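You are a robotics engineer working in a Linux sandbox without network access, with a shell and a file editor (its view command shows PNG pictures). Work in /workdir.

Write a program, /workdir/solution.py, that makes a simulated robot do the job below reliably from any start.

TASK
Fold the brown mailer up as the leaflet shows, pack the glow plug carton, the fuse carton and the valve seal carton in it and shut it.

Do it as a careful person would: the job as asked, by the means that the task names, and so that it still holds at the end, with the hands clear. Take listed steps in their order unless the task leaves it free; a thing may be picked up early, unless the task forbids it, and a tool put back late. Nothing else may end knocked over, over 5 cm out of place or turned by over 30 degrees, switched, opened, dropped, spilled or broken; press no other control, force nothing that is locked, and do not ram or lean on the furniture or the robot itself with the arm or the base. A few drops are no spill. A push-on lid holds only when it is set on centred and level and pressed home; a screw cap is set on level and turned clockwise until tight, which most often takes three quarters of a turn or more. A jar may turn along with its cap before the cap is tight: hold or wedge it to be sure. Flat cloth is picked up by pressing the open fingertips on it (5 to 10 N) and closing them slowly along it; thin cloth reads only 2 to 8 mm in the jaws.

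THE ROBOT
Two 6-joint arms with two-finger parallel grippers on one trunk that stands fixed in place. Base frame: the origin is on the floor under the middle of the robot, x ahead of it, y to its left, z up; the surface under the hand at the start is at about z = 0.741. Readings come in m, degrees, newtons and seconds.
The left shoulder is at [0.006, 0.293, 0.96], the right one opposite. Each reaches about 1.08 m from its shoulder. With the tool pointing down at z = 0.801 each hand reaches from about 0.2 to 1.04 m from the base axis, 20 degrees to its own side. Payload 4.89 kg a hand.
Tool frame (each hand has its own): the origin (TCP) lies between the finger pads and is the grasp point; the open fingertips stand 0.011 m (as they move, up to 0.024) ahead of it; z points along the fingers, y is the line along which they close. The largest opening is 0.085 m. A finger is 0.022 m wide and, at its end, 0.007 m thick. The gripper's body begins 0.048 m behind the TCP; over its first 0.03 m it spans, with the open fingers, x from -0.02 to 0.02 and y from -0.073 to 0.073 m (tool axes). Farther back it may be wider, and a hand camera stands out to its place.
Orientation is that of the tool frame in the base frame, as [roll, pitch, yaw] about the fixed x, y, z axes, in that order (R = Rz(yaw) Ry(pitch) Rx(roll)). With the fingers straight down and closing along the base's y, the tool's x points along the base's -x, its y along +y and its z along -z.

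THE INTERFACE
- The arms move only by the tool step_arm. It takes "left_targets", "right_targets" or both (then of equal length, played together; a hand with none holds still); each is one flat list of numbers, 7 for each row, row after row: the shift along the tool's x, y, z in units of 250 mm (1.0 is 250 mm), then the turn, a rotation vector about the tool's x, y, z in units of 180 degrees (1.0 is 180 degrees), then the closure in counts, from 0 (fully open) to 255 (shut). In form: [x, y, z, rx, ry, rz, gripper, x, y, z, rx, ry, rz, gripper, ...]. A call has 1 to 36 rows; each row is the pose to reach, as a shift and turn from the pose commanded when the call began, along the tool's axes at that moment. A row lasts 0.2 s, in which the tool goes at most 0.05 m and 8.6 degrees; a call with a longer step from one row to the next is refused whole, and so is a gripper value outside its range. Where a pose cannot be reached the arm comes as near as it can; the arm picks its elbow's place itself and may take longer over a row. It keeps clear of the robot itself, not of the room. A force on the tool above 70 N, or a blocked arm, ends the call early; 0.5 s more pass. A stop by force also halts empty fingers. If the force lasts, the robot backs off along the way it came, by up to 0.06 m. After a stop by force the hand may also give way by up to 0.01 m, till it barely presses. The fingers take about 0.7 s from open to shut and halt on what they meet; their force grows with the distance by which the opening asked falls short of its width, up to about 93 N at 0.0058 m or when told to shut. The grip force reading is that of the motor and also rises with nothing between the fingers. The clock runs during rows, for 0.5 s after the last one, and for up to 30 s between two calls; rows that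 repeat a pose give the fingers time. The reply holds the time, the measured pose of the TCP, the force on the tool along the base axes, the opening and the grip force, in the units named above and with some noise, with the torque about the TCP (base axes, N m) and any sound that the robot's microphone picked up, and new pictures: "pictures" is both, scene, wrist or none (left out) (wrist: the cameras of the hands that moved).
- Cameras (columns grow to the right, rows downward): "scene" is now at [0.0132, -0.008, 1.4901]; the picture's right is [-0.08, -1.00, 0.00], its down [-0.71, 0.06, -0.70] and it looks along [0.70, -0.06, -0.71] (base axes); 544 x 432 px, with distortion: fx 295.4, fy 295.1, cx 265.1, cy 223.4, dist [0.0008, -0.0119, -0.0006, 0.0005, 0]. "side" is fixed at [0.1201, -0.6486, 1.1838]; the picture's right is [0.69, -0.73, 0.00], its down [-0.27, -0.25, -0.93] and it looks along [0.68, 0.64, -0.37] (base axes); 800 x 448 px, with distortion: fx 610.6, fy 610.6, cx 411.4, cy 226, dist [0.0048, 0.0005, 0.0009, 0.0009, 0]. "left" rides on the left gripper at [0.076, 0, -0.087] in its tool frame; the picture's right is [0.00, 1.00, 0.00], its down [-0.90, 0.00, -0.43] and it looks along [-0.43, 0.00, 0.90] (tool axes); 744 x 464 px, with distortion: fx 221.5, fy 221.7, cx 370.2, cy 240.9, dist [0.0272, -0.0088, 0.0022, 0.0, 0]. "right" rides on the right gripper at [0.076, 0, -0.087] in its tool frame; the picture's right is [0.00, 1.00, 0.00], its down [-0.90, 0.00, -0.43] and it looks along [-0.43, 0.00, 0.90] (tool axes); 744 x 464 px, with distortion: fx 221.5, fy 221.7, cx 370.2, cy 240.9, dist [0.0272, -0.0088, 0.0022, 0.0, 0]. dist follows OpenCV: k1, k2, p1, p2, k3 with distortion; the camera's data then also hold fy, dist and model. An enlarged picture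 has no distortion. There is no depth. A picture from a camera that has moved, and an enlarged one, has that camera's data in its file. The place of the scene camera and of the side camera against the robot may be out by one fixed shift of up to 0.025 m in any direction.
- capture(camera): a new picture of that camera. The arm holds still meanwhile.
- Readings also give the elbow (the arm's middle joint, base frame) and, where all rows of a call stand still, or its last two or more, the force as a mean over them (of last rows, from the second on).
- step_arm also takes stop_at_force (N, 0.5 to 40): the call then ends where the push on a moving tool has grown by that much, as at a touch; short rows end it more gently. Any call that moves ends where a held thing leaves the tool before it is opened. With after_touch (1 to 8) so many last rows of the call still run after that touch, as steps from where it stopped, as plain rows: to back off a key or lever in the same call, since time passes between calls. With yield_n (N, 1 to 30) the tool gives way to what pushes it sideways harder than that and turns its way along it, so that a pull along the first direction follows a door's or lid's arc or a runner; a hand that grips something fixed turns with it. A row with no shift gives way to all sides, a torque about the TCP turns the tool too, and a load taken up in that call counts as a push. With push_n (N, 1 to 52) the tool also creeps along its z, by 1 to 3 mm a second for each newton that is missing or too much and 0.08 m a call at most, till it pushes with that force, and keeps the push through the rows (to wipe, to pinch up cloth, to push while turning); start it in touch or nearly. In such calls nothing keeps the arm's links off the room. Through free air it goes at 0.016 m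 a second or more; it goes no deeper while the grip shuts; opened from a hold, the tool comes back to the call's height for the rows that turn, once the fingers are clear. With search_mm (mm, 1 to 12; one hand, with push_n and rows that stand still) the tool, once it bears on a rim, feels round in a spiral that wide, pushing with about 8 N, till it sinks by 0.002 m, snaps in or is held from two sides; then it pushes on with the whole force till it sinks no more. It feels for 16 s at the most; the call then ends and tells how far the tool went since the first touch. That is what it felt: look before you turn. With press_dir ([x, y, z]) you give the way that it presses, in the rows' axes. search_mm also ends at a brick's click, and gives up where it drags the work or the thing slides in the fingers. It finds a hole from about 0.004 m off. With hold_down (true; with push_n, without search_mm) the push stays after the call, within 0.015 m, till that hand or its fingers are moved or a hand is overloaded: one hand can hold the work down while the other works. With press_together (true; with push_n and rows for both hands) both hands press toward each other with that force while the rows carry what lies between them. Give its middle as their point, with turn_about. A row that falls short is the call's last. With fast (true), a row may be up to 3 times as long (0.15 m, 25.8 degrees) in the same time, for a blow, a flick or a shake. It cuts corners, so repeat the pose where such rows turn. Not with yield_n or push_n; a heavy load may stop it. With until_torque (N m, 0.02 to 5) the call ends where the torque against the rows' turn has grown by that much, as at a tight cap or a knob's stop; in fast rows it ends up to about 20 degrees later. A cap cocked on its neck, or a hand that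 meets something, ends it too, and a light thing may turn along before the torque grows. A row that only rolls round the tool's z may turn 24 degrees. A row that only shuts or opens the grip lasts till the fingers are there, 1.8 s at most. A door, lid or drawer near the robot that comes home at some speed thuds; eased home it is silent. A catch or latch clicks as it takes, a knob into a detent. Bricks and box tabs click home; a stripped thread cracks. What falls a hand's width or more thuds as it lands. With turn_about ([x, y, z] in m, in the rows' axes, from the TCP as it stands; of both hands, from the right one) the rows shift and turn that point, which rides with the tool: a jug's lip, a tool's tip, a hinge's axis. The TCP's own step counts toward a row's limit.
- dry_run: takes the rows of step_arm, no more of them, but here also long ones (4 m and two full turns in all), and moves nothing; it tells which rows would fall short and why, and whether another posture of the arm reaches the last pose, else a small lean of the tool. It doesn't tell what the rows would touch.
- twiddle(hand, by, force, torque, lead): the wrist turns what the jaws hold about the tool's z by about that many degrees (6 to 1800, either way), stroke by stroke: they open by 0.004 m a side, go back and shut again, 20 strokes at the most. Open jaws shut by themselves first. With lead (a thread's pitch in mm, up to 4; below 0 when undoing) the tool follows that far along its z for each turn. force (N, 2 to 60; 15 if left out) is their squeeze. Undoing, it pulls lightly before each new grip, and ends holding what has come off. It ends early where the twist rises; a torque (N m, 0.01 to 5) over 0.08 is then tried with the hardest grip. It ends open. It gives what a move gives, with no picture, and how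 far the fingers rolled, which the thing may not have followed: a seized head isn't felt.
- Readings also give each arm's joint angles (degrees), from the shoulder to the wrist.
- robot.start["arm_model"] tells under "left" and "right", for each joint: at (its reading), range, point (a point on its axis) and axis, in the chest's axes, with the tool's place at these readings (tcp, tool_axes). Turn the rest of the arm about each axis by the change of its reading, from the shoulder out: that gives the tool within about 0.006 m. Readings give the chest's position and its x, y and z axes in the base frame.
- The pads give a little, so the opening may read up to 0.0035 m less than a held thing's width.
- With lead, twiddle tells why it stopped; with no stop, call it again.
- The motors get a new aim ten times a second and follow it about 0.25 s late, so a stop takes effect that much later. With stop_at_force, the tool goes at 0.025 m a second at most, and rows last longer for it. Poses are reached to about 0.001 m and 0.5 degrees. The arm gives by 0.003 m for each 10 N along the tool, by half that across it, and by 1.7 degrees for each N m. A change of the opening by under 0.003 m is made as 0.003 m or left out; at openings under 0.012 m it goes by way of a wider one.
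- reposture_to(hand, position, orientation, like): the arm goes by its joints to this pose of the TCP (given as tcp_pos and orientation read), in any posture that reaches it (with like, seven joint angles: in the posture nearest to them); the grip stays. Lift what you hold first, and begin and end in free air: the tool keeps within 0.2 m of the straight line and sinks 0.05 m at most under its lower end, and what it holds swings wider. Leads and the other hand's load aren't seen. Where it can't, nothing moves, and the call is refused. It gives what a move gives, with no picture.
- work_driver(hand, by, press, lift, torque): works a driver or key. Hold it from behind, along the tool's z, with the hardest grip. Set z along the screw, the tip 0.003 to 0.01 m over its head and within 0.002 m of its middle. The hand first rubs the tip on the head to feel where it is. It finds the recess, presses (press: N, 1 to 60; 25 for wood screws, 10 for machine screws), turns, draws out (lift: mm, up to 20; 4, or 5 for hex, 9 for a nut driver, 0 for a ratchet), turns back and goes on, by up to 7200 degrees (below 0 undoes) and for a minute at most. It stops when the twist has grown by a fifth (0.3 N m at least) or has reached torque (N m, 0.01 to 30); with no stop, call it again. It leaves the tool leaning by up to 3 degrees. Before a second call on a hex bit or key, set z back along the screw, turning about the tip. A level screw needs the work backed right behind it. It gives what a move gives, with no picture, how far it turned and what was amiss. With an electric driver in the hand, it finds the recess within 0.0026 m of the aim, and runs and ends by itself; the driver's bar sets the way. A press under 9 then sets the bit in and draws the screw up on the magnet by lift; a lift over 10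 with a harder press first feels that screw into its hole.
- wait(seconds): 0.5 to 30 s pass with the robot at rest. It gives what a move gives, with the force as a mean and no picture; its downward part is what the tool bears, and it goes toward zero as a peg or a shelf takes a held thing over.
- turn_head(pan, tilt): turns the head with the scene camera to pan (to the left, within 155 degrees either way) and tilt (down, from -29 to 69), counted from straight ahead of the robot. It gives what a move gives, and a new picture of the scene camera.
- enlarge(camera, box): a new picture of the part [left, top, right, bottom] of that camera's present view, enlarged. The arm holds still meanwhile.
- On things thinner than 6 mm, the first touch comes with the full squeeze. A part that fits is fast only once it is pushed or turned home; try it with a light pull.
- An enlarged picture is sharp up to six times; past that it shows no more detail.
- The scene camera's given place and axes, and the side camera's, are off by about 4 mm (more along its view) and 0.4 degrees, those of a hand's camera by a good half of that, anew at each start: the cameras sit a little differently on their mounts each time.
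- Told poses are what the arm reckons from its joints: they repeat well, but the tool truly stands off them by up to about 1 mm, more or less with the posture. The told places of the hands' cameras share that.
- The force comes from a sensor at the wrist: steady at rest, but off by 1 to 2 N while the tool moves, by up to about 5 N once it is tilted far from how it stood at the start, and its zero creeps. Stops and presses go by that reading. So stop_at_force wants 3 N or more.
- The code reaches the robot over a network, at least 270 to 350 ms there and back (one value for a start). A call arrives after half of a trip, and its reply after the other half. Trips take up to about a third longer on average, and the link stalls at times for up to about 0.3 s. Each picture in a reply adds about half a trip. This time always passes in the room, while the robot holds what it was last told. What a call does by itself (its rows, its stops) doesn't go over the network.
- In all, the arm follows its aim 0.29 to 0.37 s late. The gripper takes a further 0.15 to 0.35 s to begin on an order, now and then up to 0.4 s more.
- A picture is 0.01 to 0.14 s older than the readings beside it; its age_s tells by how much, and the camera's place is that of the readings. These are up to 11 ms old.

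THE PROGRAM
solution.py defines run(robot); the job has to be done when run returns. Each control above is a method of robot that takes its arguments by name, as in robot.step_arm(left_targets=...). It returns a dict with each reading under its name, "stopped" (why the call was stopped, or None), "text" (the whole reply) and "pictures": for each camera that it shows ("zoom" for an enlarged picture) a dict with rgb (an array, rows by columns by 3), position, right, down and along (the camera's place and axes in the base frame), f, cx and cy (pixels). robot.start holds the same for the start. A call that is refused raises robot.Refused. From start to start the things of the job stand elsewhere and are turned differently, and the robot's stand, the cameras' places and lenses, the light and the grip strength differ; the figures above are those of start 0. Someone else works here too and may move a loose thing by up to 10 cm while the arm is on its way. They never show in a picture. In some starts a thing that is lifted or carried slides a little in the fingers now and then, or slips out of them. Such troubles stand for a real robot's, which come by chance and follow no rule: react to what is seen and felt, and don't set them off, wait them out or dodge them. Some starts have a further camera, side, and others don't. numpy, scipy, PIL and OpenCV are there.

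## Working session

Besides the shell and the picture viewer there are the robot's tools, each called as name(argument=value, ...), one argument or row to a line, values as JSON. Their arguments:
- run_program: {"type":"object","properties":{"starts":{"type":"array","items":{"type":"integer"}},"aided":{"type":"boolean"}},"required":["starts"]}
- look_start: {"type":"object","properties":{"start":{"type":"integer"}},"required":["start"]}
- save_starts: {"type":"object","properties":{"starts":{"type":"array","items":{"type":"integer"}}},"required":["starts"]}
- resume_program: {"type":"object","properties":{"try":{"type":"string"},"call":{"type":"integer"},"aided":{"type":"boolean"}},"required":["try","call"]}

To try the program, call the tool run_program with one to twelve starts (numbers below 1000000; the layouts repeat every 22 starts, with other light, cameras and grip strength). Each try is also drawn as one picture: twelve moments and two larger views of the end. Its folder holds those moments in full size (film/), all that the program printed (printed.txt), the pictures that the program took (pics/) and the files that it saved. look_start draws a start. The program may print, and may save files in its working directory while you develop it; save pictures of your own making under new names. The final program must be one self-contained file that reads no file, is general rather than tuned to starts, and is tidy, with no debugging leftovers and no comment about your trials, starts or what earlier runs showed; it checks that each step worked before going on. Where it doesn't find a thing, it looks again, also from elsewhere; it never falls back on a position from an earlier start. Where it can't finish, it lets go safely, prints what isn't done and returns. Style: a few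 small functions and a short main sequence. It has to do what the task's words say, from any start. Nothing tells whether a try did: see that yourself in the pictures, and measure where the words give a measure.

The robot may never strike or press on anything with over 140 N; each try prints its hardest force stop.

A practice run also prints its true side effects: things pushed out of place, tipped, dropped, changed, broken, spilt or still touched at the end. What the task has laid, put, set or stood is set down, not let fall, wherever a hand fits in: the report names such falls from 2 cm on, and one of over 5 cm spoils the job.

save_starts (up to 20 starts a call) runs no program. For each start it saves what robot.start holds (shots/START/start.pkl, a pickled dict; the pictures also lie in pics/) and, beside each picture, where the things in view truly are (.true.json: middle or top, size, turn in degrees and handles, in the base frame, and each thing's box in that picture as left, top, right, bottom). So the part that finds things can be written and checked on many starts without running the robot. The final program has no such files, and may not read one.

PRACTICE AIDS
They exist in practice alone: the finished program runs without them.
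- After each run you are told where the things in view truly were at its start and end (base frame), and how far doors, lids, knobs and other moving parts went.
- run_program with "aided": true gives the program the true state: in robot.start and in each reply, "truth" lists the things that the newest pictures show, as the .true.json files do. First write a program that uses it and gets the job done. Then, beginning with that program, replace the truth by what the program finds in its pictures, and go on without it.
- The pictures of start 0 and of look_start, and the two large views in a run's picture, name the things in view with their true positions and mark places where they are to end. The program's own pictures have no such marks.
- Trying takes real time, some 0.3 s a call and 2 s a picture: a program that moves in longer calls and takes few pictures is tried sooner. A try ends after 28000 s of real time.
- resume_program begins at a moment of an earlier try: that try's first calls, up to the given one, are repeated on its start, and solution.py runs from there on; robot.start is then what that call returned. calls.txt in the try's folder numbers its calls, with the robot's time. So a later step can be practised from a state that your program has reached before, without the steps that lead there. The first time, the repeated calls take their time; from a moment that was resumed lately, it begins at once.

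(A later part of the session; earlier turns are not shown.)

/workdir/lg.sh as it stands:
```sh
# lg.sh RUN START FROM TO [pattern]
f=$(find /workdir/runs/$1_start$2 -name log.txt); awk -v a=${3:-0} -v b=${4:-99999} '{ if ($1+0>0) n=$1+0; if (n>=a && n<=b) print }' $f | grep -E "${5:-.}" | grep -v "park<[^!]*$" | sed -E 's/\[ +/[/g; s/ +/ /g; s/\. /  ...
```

```bash
cd /workdir && cp -r src old/src_084 && ls && wc -l src/* && sh lg.sh 084 219 0 9999 "inside|shut|slide|STAGE"
```

```text
base.py
chk.py
ex.sh
geo.py
last.sh
lg.sh
main.py
mk.sh
model.py
off.py
old
old_base.py
pics
raw.sh
runs
shotlib.py
shots
solution.py
src
start0
steps.py
tmp
tools.py
vis.py
z.sh
  265 src/1core.py
  419 src/2vision.py
  670 src/3steps.py
   66 src/4main.py
  109 src/9dev.py
 1529 total
25 ==== STAGE clear_way
99 ==== STAGE raise_walls
144 ==== STAGE prepare_sides
148 313s slide<shove | r [0.7 -68.8 40.9] F[0 1 -1] w2.9 g31
149 316s slide<shove | r [-0.2 -68.6 36.8] F[-1 1 1] w2.9 g31
223 484s slide<shove | l [-0.2 -70 39.9] F[0 -1 1] w2.9 g31
224 487s slide<shove | l [-0.6 -70.4 35.9] F[0 -1 2] w2.9 g31
230 ==== STAGE close_sides
292 ==== STAGE pack
 inside g[16 5 11.5] y42 t0
 inside g[-8 41 12.5] y0 t0
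 inside g[-8 41 12.5] y0 t0
 inside g[-8 40 12.5] y0 t0 f[34 -17 10.5] y0 t0
 inside g[-8 40 12.5] y0 t0 f[34 -17 10.5] y0 t0
 inside g[-8 41 12.5] y0 t0 f[35 -17 10.5] y0 t0 v[-44 -16 11.5] y89 t0
445 ==== STAGE fold_lid_flaps
449 919s slide<fold_lid_flaps | r [94.4 -19.6 45.8] F[0 -1 -2] w9.6 g36
450 925s slide<fold_lid_flaps | r [94.9 -19.7 43.6] F[0 0 1] w9.6 g36
 inside g[-8 41 11.5] y0 t0 f[36 -17 9.5] y0 t0 v[-43 -16 10.5] y89 t0
 inside g[-8 41 11.5] y0 t0 f[35 -17 9.5] y0 t0 v[-43 -17 10.5] y89 t0
 inside g[-7 41 11.5] y0 t0 f[36 -17 9.5] y0 t0 v[-43 -17 10.5] y89 t0
 inside g[-7 41 12.5] y0 t0 f[36 -17 10.5] y0 t0 v[-43 -17 11.5] y89 t0
 inside g[-7 40 11.5] y0 t0 f[36 -18 9.5] y0 t0 v[-42 -18 11.5] y89 t0
 inside g[-7 36 11.5] y0 t0 f[36 -24 9.5] y0 t0 v[-42 -23 10.5] y89 t0
 inside g[-8 36 12.5] y0 t0 f[35 -24 10.5] y0 t0 v[-43 -23 11.5] y89 t0
504 ==== STAGE shut
505 1043s hold_rim<shut | r [162.2 20.6 122.4] F[-2 -2 1]
513 LOOK hold_rim<shut q0.49 moved [-0.1 0.1] 0.3 err [-0.7 0.2 0 ]
 inside g[-8 37 12.5] y-0 t0 f[35 -24 10.5] y-0 t0 v[-43 -23 11.5] y90 t0
514 1057s shut_lid<shut | l [5.8 50.5 245.7] F[0 0 1] w70.8 g0 | r [91.9 21 73.2] F[-2 -3 20]
515 1059s shut_lid<shut | l [4.5 50.2 186.8] F[0 0 3] w70.8 g1 | r [91.9 21 73.2] F[-2 -3 20]
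516 1062s shut_lid<shut | l [4.4 37.8 164.4] F[1 0 3] w40.8 g1 !! STOP stopped in row 6 (left hand): the held thing left the tool; the commanded pose is now the measured one
517 1064s shut_lid<shut | l [4.2 38.1 162.6] F[-1 -1 4] w40.8 g1 | r [91.5 21.2 73.4] F[-3 -4 24]
518 1068s shut_lid<shut | l [4.8 -26.7 99.1] F[-1 -3 6] w40.8 g1 | r [92.3 21.7 73.3] F[-2 -3 24]
519 1073s shut_lid<shut | l [5.5 -46.3 74.5] F[1 6 20] w58.3 g8 | r [92.3 20.8 73.1] F[-2 -3 24]
520 1075s release<shut_lid | l [4.9 -49.9 92.7] F[1 -1 1] w55.2 g0 | r [92 20.8 73.1] F[-2 -4 25]
524 LOOK shut_lid<shut q0.48 moved [0.3 -0.2] 0.3 err [-0.5 -0 0.3] l=91/81 tf=86/98
 inside g[-8 36 12.5] y-0 t0 f[35 -24 10.5] y-0 t0 v[-43 -23 11.5] y90 t0
525 1083s release<shut | r [92 19.2 89.8] F[-2 -2 0]
529 LOOK shut<persist q0.50 moved [0.3 -0.3] -0.3 err [-0.2 -0.3 0.1] l=94/79
 inside g[-8 36 12.5] y-0 t0 f[35 -25 10.5] y-0 t0 v[-42 -24 11.5] y90 t0
```

```bash
cd /workdir && cat src/1core.py
```

```text
"""Fold the brown mailer, pack the three cartons in it and shut it.

Lengths are in millimetres, angles in degrees and forces in newtons. A thing's own axes are
u (to the right), v (away from the robot, toward the mailer's lid) and z (up from the table).
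"""
import contextlib
import copy
import re

import cv2
import numpy as np
from scipy.ndimage import maximum_filter1d
from scipy.spatial.distance import cdist
from scipy.spatial.transform import Rotation

HANDS = ("left", "right")
SIDE = {"left": -1, "right": 1}
OTHER = {"left": "right", "right": "left"}
UP = (0, 0, 1)
ARM_BASE = {"left": (60, 420), "right": (60, -420)}
WRIST_REACH = 880
TABLE_HEIGHT = 741


class Unfinished(Exception):
    """A part of the job could not be done."""


# ---------------------------------------------------------------- geometry

def vec(*values):
    return np.array(values, float)


def unit(vectors):
    return vectors / (np.linalg.norm(vectors, axis=-1, keepdims=True) + 1e-9)


def sin(angle):
    return np.sin(np.radians(angle))


def cos(angle):
    return np.cos(np.radians(angle))


def wrap(angle, period=360):
    return (angle + period / 2) % period - period / 2


def turn(axis, angle):
    return cv2.Rodrigues(np.radians(angle) * vec(*axis))[0]


def aim(lean=0, toward=-90, camera=-90, side=1):
    """Attitude of a tool whose wrist leans toward one azimuth, its camera at another; side=-1 mirrors it."""
    if side < 0:
        toward, camera = 180 - toward, 180 - camera
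    return turn((-sin(toward), cos(toward), 0), lean) @ turn(UP, camera) @ np.diag([1.0, -1, -1])


def tip_reach(opening):
    """How far the fingertips stand ahead of the TCP."""
    return np.sqrt(56.7 ** 2 - (opening / 2 - 6.4) ** 2) - 32.3


def tip_radius(attitude, direction=UP):
    """How far a fingertip's corner stands out from its middle in a direction."""
    return np.abs(vec(*direction) @ attitude) @ (11, 6.5, 0)


def wrist(pose, behind=242):
    return pose[0] - behind * pose[1][:, 2]


def spare_reach(hand, pose):
    return WRIST_REACH - np.linalg.norm(wrist(pose)[:2] - ARM_BASE[hand])


def subdivide(pose, way, step):
    """Poses along a way, each within one row of the one before."""
    path = []
    for goal in way:
        shift, spin = goal[0] - pose[0], Rotation.from_matrix(pose[1].T @ goal[1]).as_rotvec(degrees=True)
        count = int(np.ceil(max(1, np.linalg.norm(shift) / step, np.linalg.norm(spin) / 8.01)))
        for k in np.arange(1, count + 1) / count:
            path.append((pose[0] + k * shift, pose[1] @ turn(spin, k), pose[2] + k * (goal[2] - pose[2])))
        pose = goal
    return path


# ---------------------------------------------------------------- arms

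class Arms:
    """Moves the hands through poses (TCP, attitude, opening) given in the base frame."""

    def __init__(self, robot):
        self.robot, self.reading, self.clicks = robot, robot.start, 0
        self.goal = {hand: (*self.measured(hand), np.clip(self.opening(hand), 0, 85)) for hand in HANDS}
        self.unloaded, self.gripped = dict.fromkeys(HANDS, 0), {}
        self.cameras = {name: Camera(self, name) for name in ("scene", *HANDS)}

    def measured(self, hand):
        attitude = Rotation.from_euler("xyz", self.reading[hand + "_orientation"], degrees=True)
        return 1000 * vec(*self.reading[hand + "_tcp_pos"]), attitude.as_matrix()

    def opening(self, hand):
        return 1000 * self.reading[hand + "_gripper_width"]

    def squeeze(self, hand):
        return self.reading[hand + "_grasp_force"]

    def holds(self, hand):
        """Whether a carton is still in the jaws, which close further once it has slipped out."""
        return hand in self.gripped and (self.opening(hand) > self.gripped[hand] - 0.7 or self.squeeze(hand) > 1.5)

    def tare(self, hand):
        self.unloaded[hand] = self.reading[hand + "_ft_force"][2]

    def load(self, hand):
        return self.reading[hand + "_ft_force"][2] - self.unloaded[hand]

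    def sync(self, hand):
        self.goal[hand] = (*self.measured(hand), self.goal[hand][2])

    def send(self, batch, **options):
        for hand, path in batch.items():
            origin, axes, _ = self.goal[hand]
            rows = [(*(place - origin) @ axes / 250, *Rotation.from_matrix(axes.T @ attitude).as_rotvec() / np.pi,
                     max(0, round(255 - 3 * opening))) for place, attitude, opening in path]
            options[hand + "_targets"] = np.ravel(rows).tolist()
        self.reading = self.robot.step_arm(**options)
        self.clicks += self.reading["text"].count("click")
        row = re.search(r"row (\d+)", self.reading["stopped"] or "")
        done = int(row.group(1)) if row else len(path)
        self.goal.update({hand: path[done - 1] for hand, path in batch.items()})
        return done

    def move(self, ways, step=45, **options):
        """Play the hands' ways together; tells whether a touch (stop_at_force) ended them."""
        paths = {hand: subdivide(self.goal[hand], way, step) for hand, way in ways.items()}
        while any(paths.values()):
            paths = {hand: subdivide(self.goal[hand], path, 48) for hand, path in paths.items() if path}
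            count = min(36, max(map(len, paths.values())))
            done = self.send({hand: (path + path[-1:] * count)[:count] for hand, path in paths.items()}, **options)
            paths = {hand: path[done:] for hand, path in paths.items()}
            stopped = self.reading["stopped"]
            for hand in HANDS:
                if stopped:
                    paths[hand] = [self.goal[hand]] + paths.get(hand, [])
                if stopped or f"{hand} hand out of reach" in self.reading["text"]:
                    self.sync(hand)
            if stopped and "left the tool" not in stopped:
                if "stop_at_force" in options:
                    return True
                raise Unfinished("a hand met something in its way")
        return False

    def jaws(self, hand, opening):
        self.move({hand: [(*self.goal[hand][:2], opening)]})

    def bear(self, force, *hands):
        """Sink or rise until the hands press down with this force."""
        for _ in range(4):
            excess = {hand: self.load(hand) - force for hand in hands}
            ways = {hand: [(self.goal[hand][0] + (0, 0, np.clip(0.3 * extra, -4, 6)), *self.goal[hand][1:])]
                    for hand, extra in excess.items() if abs(extra) > 1 + 0.15 * force}
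            self.move(ways, step=2)


class Frame:
    """A thing's place on the table. Its poses are (fingertips, attitude, opening) in its own axes."""

    def __init__(self, arms, origin, yaw, scale=1):
        self.arms, self.origin, self.yaw, self.scale = arms, vec(*origin), yaw, scale

    def at(self, points):
        return self.origin + self.scale * np.asarray(points) @ turn(UP, -self.yaw)

    def local(self, points):
        return (points - self.origin) @ turn(UP, self.yaw) / self.scale

    def pose(self, tip, attitude, opening=0):
        attitude = turn(UP, self.yaw) @ attitude
        return self.at(tip) - attitude[:, 2] * tip_reach(opening), attitude, opening

    def tip(self, hand):
        place, attitude, opening = self.arms.goal[hand]
        return self.local(place + attitude[:, 2] * tip_reach(opening)), turn(UP, -self.yaw) @ attitude, opening

    def move(self, ways, **options):
        return self.arms.move({hand: [self.pose(*pose) for pose in way] for hand, way in ways.items()}, **options)

    def go(self, hand, *way, **options):
        return self.move({hand: way}, **options)

    def sweep(self, hand, path, start, end, rows, **options):
        """Follow the poses that a function gives from one value to another."""
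        self.go(hand, *map(path, np.linspace(start, end, rows + 1)[1:]), **options)

    def shift(self, hand, by, **options):
        return self.go(hand, offset(self.tip(hand), *by), **options)


def offset(pose, *by):
    return (pose[0] + vec(*by), *pose[1:])


# ---------------------------------------------------------------- the blank

def strip(u0, u1, v0, v1):
    return [(u0, v0), (u1, v0), (u1, v1), (u0, v1)]


def die_cut():
    """The panels as name: (parent, a point on the crease, the crease's axis, convex outline)."""
    panels = {
        "floor": (None, (0, 0), (0, 0), strip(-98.3, 98.3, -56.5, 56.5)),
        "front wall": ("floor", (0, -56.5), (-1, 0), strip(-95, 95, -125.2, -56.5)),
        "back wall": ("floor", (0, 56.5), (1, 0), strip(-95, 95, 56.5, 125.2)),
        "lid": ("back wall", (0, 125.2), (1, 0), strip(-88, 88, 125.2, 235.2)),
        "tuck flap": ("lid", (0, 235.2), (1, 0), [(-83, 235.2), (83, 235.2), (83, 280), (77, 291), (63, 297),
                                                  (-63, 297), (-77, 291), (-83, 280)]),
    }
    ear = vec((94.9, 60), (149, 60), (149, 108.5), (124, 123), (94.9, 124.5))
    wing = [(87.2, 127), (112, 136), (135, 152), (149, 172), (149, 206), (87.2, 226)]
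    for hand, side in SIDE.items():
        for name, parent, outline in (("front ear", "front wall", ear * (1, -1)), ("back ear", "back wall", ear),
                                      ("outer wall", "floor", strip(98.3, 167.3, -58.5, 58.5)),
                                      ("wall top", hand + " outer wall", strip(167.3, 174, -54, 54)),
                                      ("inner wall", hand + " wall top", strip(174, 242, -52, 52)),
                                      ("lid wing", "lid", wing)):
            panels[f"{hand} {name}"] = (parent, (side * outline[0][0], 0), (0, -side), vec(*outline) * (side, 1))
    return panels


PANELS = die_cut()
SIDE_PARTS = "front ear", "back ear", "outer wall", "wall top", "inner wall"
CARD = 3
CORNERS = {name: np.insert(vec(*outline), 2, CARD / 2, axis=1) for name, (*_, outline) in PANELS.items()}
OUTLINE = np.vstack([np.linspace(start, end, int(np.linalg.norm(end - start) / 15) + 2)
                     for corners in CORNERS.values() for start, end in zip(corners, np.roll(corners, 1, axis=0))])


def placed(name, folds):
    """Rotation and shift that take a panel from the flat blank to where these folds put it."""
    parent, point, axis, _ = PANELS[name]
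    if parent is None:
        return np.eye(3), np.zeros(3)
    rotation, shift = placed(parent, folds)
    point, fold = vec(*point, CARD / 2), turn((*axis, 0), folds.get(name, 0))
    return rotation @ fold, shift + rotation @ (point - fold @ point)


def on_panel(name, points, folds):
    rotation, shift = placed(name, folds)
    return np.asarray(points) @ rotation.T + shift


def behind(name, spot, folds, attitude, gap=0):
    """Pose of shut fingertips against a spot on a panel's outer face."""
    normal = placed(name, folds)[0][:, 2]
    return on_panel(name, (*spot, -gap - tip_radius(attitude, normal)), folds), attitude
```

```bash
cd /workdir && sed -n 1,420p src/3steps.py
```

```text
# ---------------------------------------------------------------- holding and moving the mailer

def until(done, step, what, tries=3):
    """Repeat a step until its result is there."""
    for _ in range(tries):
        if done():
            return
        step()
    if not done():
        raise Unfinished(what)


def park(box, *hands):
    """Lift the hands clear, to where their cameras see the mailer."""
    view, ways = Frame(box.arms, (min(box.origin[0], 780), *box.origin[1:]), -90), {}
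    for hand in hands:
        pose = view.tip(hand)
        rest = ((SIDE[hand] * 270, -50, 220), aim(15), pose[2])
        ways[hand] = [offset(pose, 0, 0, max(0, 170 - pose[0][2])), rest, rest, rest]
    view.move(ways)
    for hand in hands:
        box.arms.sync(hand)


def press(frame, force, poses, clear=140):
    """Bring the fingertips down on spots, given as poses, and bear on them."""
    poses = {hand: offset(pose, 0, 0, tip_radius(pose[1])) for hand, pose in poses.items()}
    frame.move({hand: [offset(pose, 0, 0, clear)] + [offset(pose, 0, 0, 12)] * 2
                for hand, pose in poses.items()})
    for hand in poses:
        frame.arms.tare(hand)
    frame.move({hand: [offset(pose, 0, 0, -0.25 * force)] for hand, pose in poses.items()}, step=4)
    frame.arms.bear(force, *poses)


def release(box, *hands):
    box.move({hand: [offset(box.tip(hand), 0, 0, 30)] for hand in hands}, step=10)
    park(box, *hands)


def hold_rim(box, hand):
    """Bear on a finished side wall from outside, which leaves the opening free."""
    rim = (SIDE[hand] * 92, 20, 72), aim(42, 0, side=SIDE[hand])
    box.go(hand, offset(rim, SIDE[hand] * 70, 0, 50))
    press(box, 22, {hand: rim}, clear=25)
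    box.look()


def let_go(box, *hands):
    """Set down what the hands hold, open them and draw them back along their fingers."""
    arms = box.arms
    for hand in hands:
        if arms.holds(hand):
            box.shift(hand, (0, 0, -box.tip(hand)[0][2]), step=4, stop_at_force=4)
        if arms.gripped.pop(hand, 0) or arms.squeeze(hand) > 1.5:
            arms.jaws(hand, min(85, arms.opening(hand) + 15))
        (_, _, height), attitude, _ = box.tip(hand)
        if height < 200:
            box.shift(hand, -90 * attitude[:, 2], step=5, stop_at_force=30)
    park(box, *hands)


def grip_wall(box, hand):
    """Take hold of a finished side wall."""
    side, attitude = SIDE[hand], aim(24)
    box.go(hand, ((side * 190, -60, 150), attitude, 30), ((side * 95, -60, 125), attitude, 30),
           ((side * 95, -40, 88), attitude, 30))
    box.go(hand, ((side * 95, -20, 45), attitude, 30), step=15)
    box.go(hand, ((side * 95, -20, 42), attitude, 2), step=0.6)
    if not 6 < box.arms.opening(hand) < 14:
        raise Unfinished(f"the {hand} wall is not in the jaws")


def drop_wall(box, hand):
    box.arms.jaws(hand, 30)
    box.shift(hand, (0, -22, 50), step=20)
    box.shift(hand, (SIDE[hand] * 40, -40, 30))
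    park(box, hand)


def slide(box, hand, origin, yaw):
    """Move the mailer with the hand that holds it, lifted a little so that it neither catches nor judders."""
    pose = box.tip(hand)
    box.go(hand, offset(pose, 0, 0, 4), step=2)
    box.origin, box.yaw = origin, yaw
    box.go(hand, offset(pose, 0, 0, 4), offset(pose, 0, 0, 3), pose, step=10)


def shove(box, hand, depth):
    """Slide the mailer by its front wall till the floor's middle is so far from the table's edge."""
    def pinch(angle, opening, out=0):
        spot = on_panel("front wall", (0, -95 - out, CARD / 2), {"front wall": angle})
        return spot, aim(90 - angle, -90, 0, SIDE[hand]), opening

    rest = box.folds["front wall"]
    held = max(rest + 3, 68)
    box.go(hand, pinch(rest, 40, 150), pinch(rest, 40, 50))
    box.go(hand, pinch(rest, 40), step=15)
    box.go(hand, pinch(held, 20), *[pinch(held, 1)] * 5)
    slide(box, hand, box.table.at((box.table.local(box.origin)[0], depth, 0)), box.table.yaw)
    box.go(hand, pinch(held, 1), *[pinch(held, 8)] * 4, *[pinch(rest, 40)] * 3)
    box.go(hand, pinch(rest, 40, 50), step=15)
    park(box, hand)
    box.look()


# ---------------------------------------------------------------- bringing the blank to the table's edge

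OVERHANG = 62
NOTCHES = vec((149, -58.5, 0), (149, 58.5, 0), (88, 226, 0))


def safe_depth(swing):
    """How far in a turned blank must lie: a panel that is wholly off the table catches on its edge."""
    depths = [-(vec(*outline) @ (-sin(swing), cos(swing))).max() for *_, outline in PANELS.values()]
    return max(OVERHANG + min(3 * abs(swing), 60), max(depths) + min(abs(swing), 20))


def route(box):
    """Places of the blank on its way: shifted to the work place, then turned square to the table's edge."""
    start = vec(*box.table.local(box.origin)[:2], box.swing())
    swings = np.linspace(start[2] - np.clip(start[2], -5, 5), 0, int(abs(start[2]) / 4) + 1)
    way = [vec(np.clip(start[0], -20, 20), safe_depth(swing), swing) for swing in swings]
    way[:1] = np.linspace(start, way[0], int(np.linalg.norm(way[0] - start) / 10) + 5)
    return [box.variant(box.table.at((u, v, 0)), start[2] - swing) for u, v, swing in way]


def in_notch(hand, place, notch, camera, clear=1, height=0):
    """Pose with one finger in a notch, touching the table except near its edge; the floor's middle is pinned instead."""
    if not notch.any():
        attitude = aim(30, -35, side=SIDE[hand])
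        return Frame(place.arms, place.origin, -90).pose((0, 0, height + tip_radius(attitude)), attitude)
    inward = place.local(vec(*ARM_BASE[hand], place.origin[2])) - notch
    along, outward = vec(cos(camera), sin(camera), 0), np.sign(notch)
    across, finger = outward * (1 - np.abs(along)), notch + (11 + clear) * outward
    lean = np.clip((np.linalg.norm(inward - 21 * across) - WRIST_REACH - 10) / max(4 * unit(inward) @ along, 1), 0, 20)
    height += 11 * sin(lean) + np.interp(place.table.local(place.at(finger))[1], (5, 15), (4, 2))
    return place.pose(finger - 41 * across + (0, 0, height), turn(np.cross(UP, across), 5) @ aim(lean, camera, camera), 60)


def stroke(places, notches):
    """How many of the places the fingers in these notches reach, whether both end pushing, and the hands' rolls."""
    best = 0, False, None
    for ahead in (0, 35):
        yaw = places[0].yaw + np.clip(places[-1].yaw - places[0].yaw, -ahead, ahead)
        cameras = [90 * round((22 * SIDE[hand] - 180 - yaw) / 90) for hand in HANDS]
        for count, (last, place) in enumerate(zip(places[:1] + places, places), 1):
            left, right = map(in_notch, HANDS, (place, place), notches, cameras)
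            pushing = ((place.local(last.at(notches)) - notches)[:, 1] * notches[:, 1] > -1).all()
            room = min(spare_reach("left", left) + 20, spare_reach("right", right) + 20,
                       wrist(left, 130)[1] - wrist(right, 130)[1] - 180)
            if room < 0 or not (pushing or notches[:, 1].prod() <= 0):
                break
            best = max(best, (count, pushing, cameras), key=lambda option: option[:2])
    return best


def plan_drag(box):
    """The longest stroke along the route with both hands in notches, or else a turn about a pinned floor."""
    swing = np.clip(box.swing(), -40, 40)
    pairs = [vec(NOTCHES[a] * (-side, 1, 1), NOTCHES[b] * (side, 1, 1))
             for a, b in ((1, 1), (0, 1), (1, 0), (0, 0), (0, 2), (2, 0)) for side in (1, -1)]
    levers = NOTCHES * [(side * np.sign(swing), 1, 1) for side in (1, -1, 1)]
    pivots = [np.outer(share, lever) for lever in levers for share in np.eye(2)]
    in_place = [box.variant(box.origin, angle) for angle in np.linspace(0, swing, 11)]
    for places, grips in (route(box), pairs), (in_place, pivots):
        count, _, cameras, notches = max(((*stroke(places, grip), grip) for grip in grips), key=lambda x: x[:2])
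        if count >= min(7, len(places)):
            return places[:count], notches, cameras
    raise Unfinished("the blank lies where the hands cannot move it")


def drag_blank(box):
    places, notches, cameras = plan_drag(box)

    def ways(*stops):
        return {hand: [in_notch(hand, place, notch, camera, *gaps) for place, *gaps in stops]
                for hand, notch, camera in zip(HANDS, notches, cameras)}

    def distance(place):
        return sum(np.linalg.norm(way[0][0] - box.arms.goal[hand][0]) for hand, way in ways((place, 1)).items())

    box.arms.move(ways((box, 6, 140), (box, 6, 20)))
    box.arms.move(ways((box, 6), (box, 1)), step=5)
    box.arms.move(ways(*[(place, 1) for place in places]), step=20, stop_at_force=30)
    box.become(min(places, key=distance))
    box.move({hand: [offset(box.tip(hand), *3 * np.sign(notch))] for hand, notch in zip(HANDS, notches)})
    release(box, *HANDS)
    box.look()


def lay_at_edge(box):
    """Lay the blank square to the table's edge with its front wall overhanging."""
    def done():
        u, v, _ = box.table.local(box.origin)
        return abs(u) < 35 and -6 < v - OVERHANG < 5 and abs(box.swing()) < 1.8
    until(done, lambda: drag_blank(box), "the blank is not at the table's edge", tries=14)


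# ---------------------------------------------------------------- front and back walls, ears, side flaps

def rocker(far, near, swing=0):
    """Left hand with one fingertip over the floor and one over the front wall, each at its height."""
    tilt = turn((cos(-135), sin(-135), 0), np.degrees(np.arcsin((near - far) / 86.5)))
    attitude = turn(UP, swing) @ tilt @ aim(50, -135, -135)
    return vec(-72, -35, CARD + tip_radius(attitude) + far) - 43.25 * attitude[:, 1], attitude, 80


def under_lid(angle, v=262, *attitude):
    spot = np.interp(angle, (45, 90), (45, 60)), v
    return behind("back wall", spot, {"back wall": angle}, aim(*attitude or (58, -22)))


def get_under_lid(box):
    """See-saw the blank on the table's edge, put a finger under its far end and pin the floor."""
    edge = box.variant(box.at((0, OVERHANG - box.table.local(box.origin)[1], 0)))
    start = under_lid(max(12.5, box.folds["back wall"] - 12))
    edge.move({"left": [rocker(120, 110), rocker(30, 10), rocker(30, 10)],
               "right": [offset(start, 145, 0, 110), offset(start, 145, 0, 8)]})
    box.arms.tare("left")
    flat = box.folds["back wall"] < 22
    if flat:
        edge.go("left", rocker(11, -13), step=3)
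    box.go("right", offset(start, 15, 0, 0), step=20)
    if flat:
        edge.go("left", rocker(2, -12), step=2)
    edge.go("left", rocker(-5, 3), rocker(-5, 3, 8), rocker(-5, 3, 16), step=4)
    box.go("right", start, step=8)
    edge.go("left", *[rocker(-5, 3, swing) for swing in (24, 32, 40)], rocker(-7, -7, 45), step=4)
    box.arms.bear(30, "left")


def fold_back_wall(box):
    if box.folds["back wall"] < 8:
        lay_at_edge(box)
    get_under_lid(box)
    keys = vec((95, 262, 58, -22, -90), (108, 240, 40, -10, -60), (120, 200, 22, 10, -30),
               (126, 150, 15, 20, -15), (130, 110, 15, 20, -15)).T

    def over(angle):
        return under_lid(angle, *[np.interp(angle, keys[0], key) for key in keys[1:]])

    box.sweep("right", over, max(14, box.folds["back wall"] - 12), 105, 22)
    box.sweep("right", over, 105, 148, 22)
    box.go("right", under_lid(133, 125, 15, 20, -15), under_lid(115, 150, 30, 0, -50),
           under_lid(95, 170, 55, 0), under_lid(62, 175, 60, 15), step=15)
    box.shift("right", (130, 0, 0))
    box.shift("left", (0, 0, 25), step=10)
    box.shift("left", (0, -30, 30))
    park(box, *HANDS)
    box.look({"back wall": 73, "lid": 0})


def fold_front_wall(box):
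    attitude = aim(48, -135, -135)

    def under(angle):
        return behind("front wall", (-50, -108), {"front wall": angle}, attitude)

    box.go("left", ((-50, -147, 110), attitude), ((-50, -147, 20), attitude))
    press(box, 32, {"right": ((45, 26, CARD), aim(6), 60)})
    box.go("left", ((-50, -147, -32), attitude), ((-50, -108, -32), attitude), step=12)
    box.sweep("left", under, -25, 148, 32)
    box.sweep("left", under, 148, 55, 9)
    box.shift("left", (-20, -20, 30))
    park(box, "left")
    release(box, "right")
    box.look({"front wall": 68})


def fold_ear(box, hand, end):
    side, name, angles = SIDE[hand], f"{hand} {end} ear", range(0, 151, 30)
    v, leans, towards = {"back": (80, (50, 50, 48, 45, 35, 25), (25, 5, -10, -18, -30, -50)),
                         "front": (-80, (50, 48, 45, 40, 25, 14), (-25, -10, 0, 10, 25, 60))}[end]

    def against(angle, gap=0):
        attitude = aim(np.interp(angle, angles, leans), np.interp(angle, angles, towards), side=side)
        return behind(name, (side * 137, v), {"front wall": 75, "back wall": 75, name: angle}, attitude, gap)

    start = against(0, 22)
    box.go(hand, offset(start, side * 45, 0, 130), offset(start, side * 45, 0, 10))
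    box.go(hand, start, step=20)
    box.sweep(hand, against, -6, 158, 26, step=8)
    box.sweep(hand, against, 158, 60, 8)
    box.shift(hand, (side * 45, 0, 80))


def fold_ears(box, hand):
    def open_ends():
        return [end for end in ("back", "front") if box.folds[f"{hand} {end} ear"] < 68]

    def step():
        for end in open_ends():
            fold_ear(box, hand, end)
        park(box, hand)
        box.look({hand + " back ear": 80, hand + " front ear": 80})
    until(lambda: not open_ends(), step, f"the {hand} ears are not folded in")


def crease_side(box, hand):
    """Lift a side flap by the corner that overhangs the table, so that it stays off the table."""
    side, name = SIDE[hand], hand + " outer wall"
    attitude = aim(50, -39, -70, side)

    def under(angle):
        return behind(name, (side * 152, -42), {name: angle}, attitude)

    start = ((side * 150, -42, -46), attitude)
    box.go(hand, offset(start, side * 30, -35, 140), offset(start, side * 30, -35, 35))
    box.go(hand, offset(start, side * 20, -22, 8), start, step=12)
    box.sweep(hand, under, -28, 90, 25)
    box.sweep(hand, under, 90, 30, 8)
    box.shift(hand, (side * 35, -36, 20))
    park(box, hand)
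    box.look({name: 41})


def prepare_side(box, hand):
    """Fold one side's ears in and raise its flap, while the other hand bears on the floor."""
    holder, side = OTHER[hand], SIDE[hand]
    until(lambda: 2 < box.table.local(box.at((side * 150, 0, 0)))[1] < 18, lambda: shove(box, holder, 10),
          f"the {hand} flap does not overhang the table")
    press(box, 28, {holder: ((-side * 38, 8, CARD), aim(15, 0, 0, -side), 30)})
    fold_ears(box, hand)
    until(lambda: box.folds[hand + " outer wall"] > 33, lambda: crease_side(box, hand), f"the {hand} flap lies flat")
    release(box, holder)
    box.look()


def prepare_sides(box):
    for hand in HANDS:
        prepare_side(box, hand)
    until(lambda: box.table.local(box.origin)[1] > 70, lambda: shove(box, "left", 95), "the mailer overhangs")


# ---------------------------------------------------------------- side walls

def draw_walls_up(box, hand):
    """Bear on one side's ears and pinch them together, which stands the front and back walls up."""
    side = SIDE[hand]

    def on_ears(share):
        return (side * (101 - 7 * share), 0, 67 - 13 * share), aim(0, 0, 0, side), 85 - 64 * share

    box.go(hand, offset(on_ears(0), 0, 0, 100), offset(on_ears(0), 0, 0, 18))
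    box.go(hand, on_ears(0), step=4)
    box.sweep(hand, on_ears, 0, 0.7, 6)


def roll_side(box, hand):
    """Stand a side flap up, bend it over the ears and swing its end down inside."""
    side, attitude = SIDE[hand], aim(28)

    def outside(angle):
        return (side * (143.3 + 143.7 * cos(angle)), 15, 143.7 * sin(angle) - 16.5), attitude, 62

    def over(angle):
        return ((side * (135.8 - 54 * sin(angle) + 1.5 * cos(angle)), 15, 75.5 + 54 * cos(angle) + 1.5 * sin(angle)),
                attitude, 62)

    def inside(angle):
        radius = np.interp(angle, (0, 60, 85), (42, 58, 53))
        inner, outer = 91.6 - radius * cos(angle) - 1.5 * sin(angle), np.interp(angle, (15, 40), (112, 101))
        return (side * (inner + outer) / 2, 15, 75.5 - radius * sin(angle) + 1.5 * cos(angle)), attitude, outer - inner

    rest = box.folds[hand + " outer wall"] - 5
    box.go(hand, offset(outside(rest), side * 15, 0, 110), offset(outside(rest), side * 15, 0, -5))
    box.sweep(hand, outside, rest, 88, 14)
    box.sweep(hand, over, 0, 90, 18)
    box.sweep(hand, inside, 0, 85, 17)


def latch_side(box, hand):
    """Pinch the double wall flat and press it down until both its tabs have clicked into their slots."""
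    arms = box.arms
    latched = arms.clicks + 2

    def on_wall(height, opening):
        return (SIDE[hand] * 95, 15, height), aim(28), opening

    for _ in range(4):
        box.go(hand, on_wall(24, 9), *[on_wall(25, 0)] * 5)
        arms.jaws(hand, 9.3)
        arms.tare(hand)
        for height in range(11, -12, -4):
            box.go(hand, on_wall(height, 9.3), step=2)
            if arms.load(hand) > (35 if arms.clicks >= latched else 50):
                break
        box.go(hand, on_wall(15, 9.3), step=5)
        if arms.clicks >= latched:
            break
    opening = 24 if arms.clicks >= latched else 70
    box.go(hand, on_wall(17, 24), on_wall(30, opening), step=5)
    box.go(hand, on_wall(90, opening), step=15)
    park(box, hand)
    return arms.clicks >= latched


def close_side(box, hand):
    roll_side(box, hand)
    clicked = latch_side(box, hand)
    wall = {f"{hand} {part}": 90 for part in SIDE_PARTS}
    box.expect(wall, loose=False)
    box.expect({"front wall": 88, "back wall": 88})
    box.look({hand + " outer wall": 90})
    if not clicked or box.folds[hand + " outer wall"] < 80:
        raise Unfinished(f"the {hand} wall is not locked")
    box.expect(wall, loose=False)
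    box.locked.add(hand)


def close_right_side(box):
    draw_walls_up(box, "left")
    box.expect({"front wall": 83, "back wall": 85})
    box.look()
    close_side(box, "right")
    release(box, "left")
    box.look()
```

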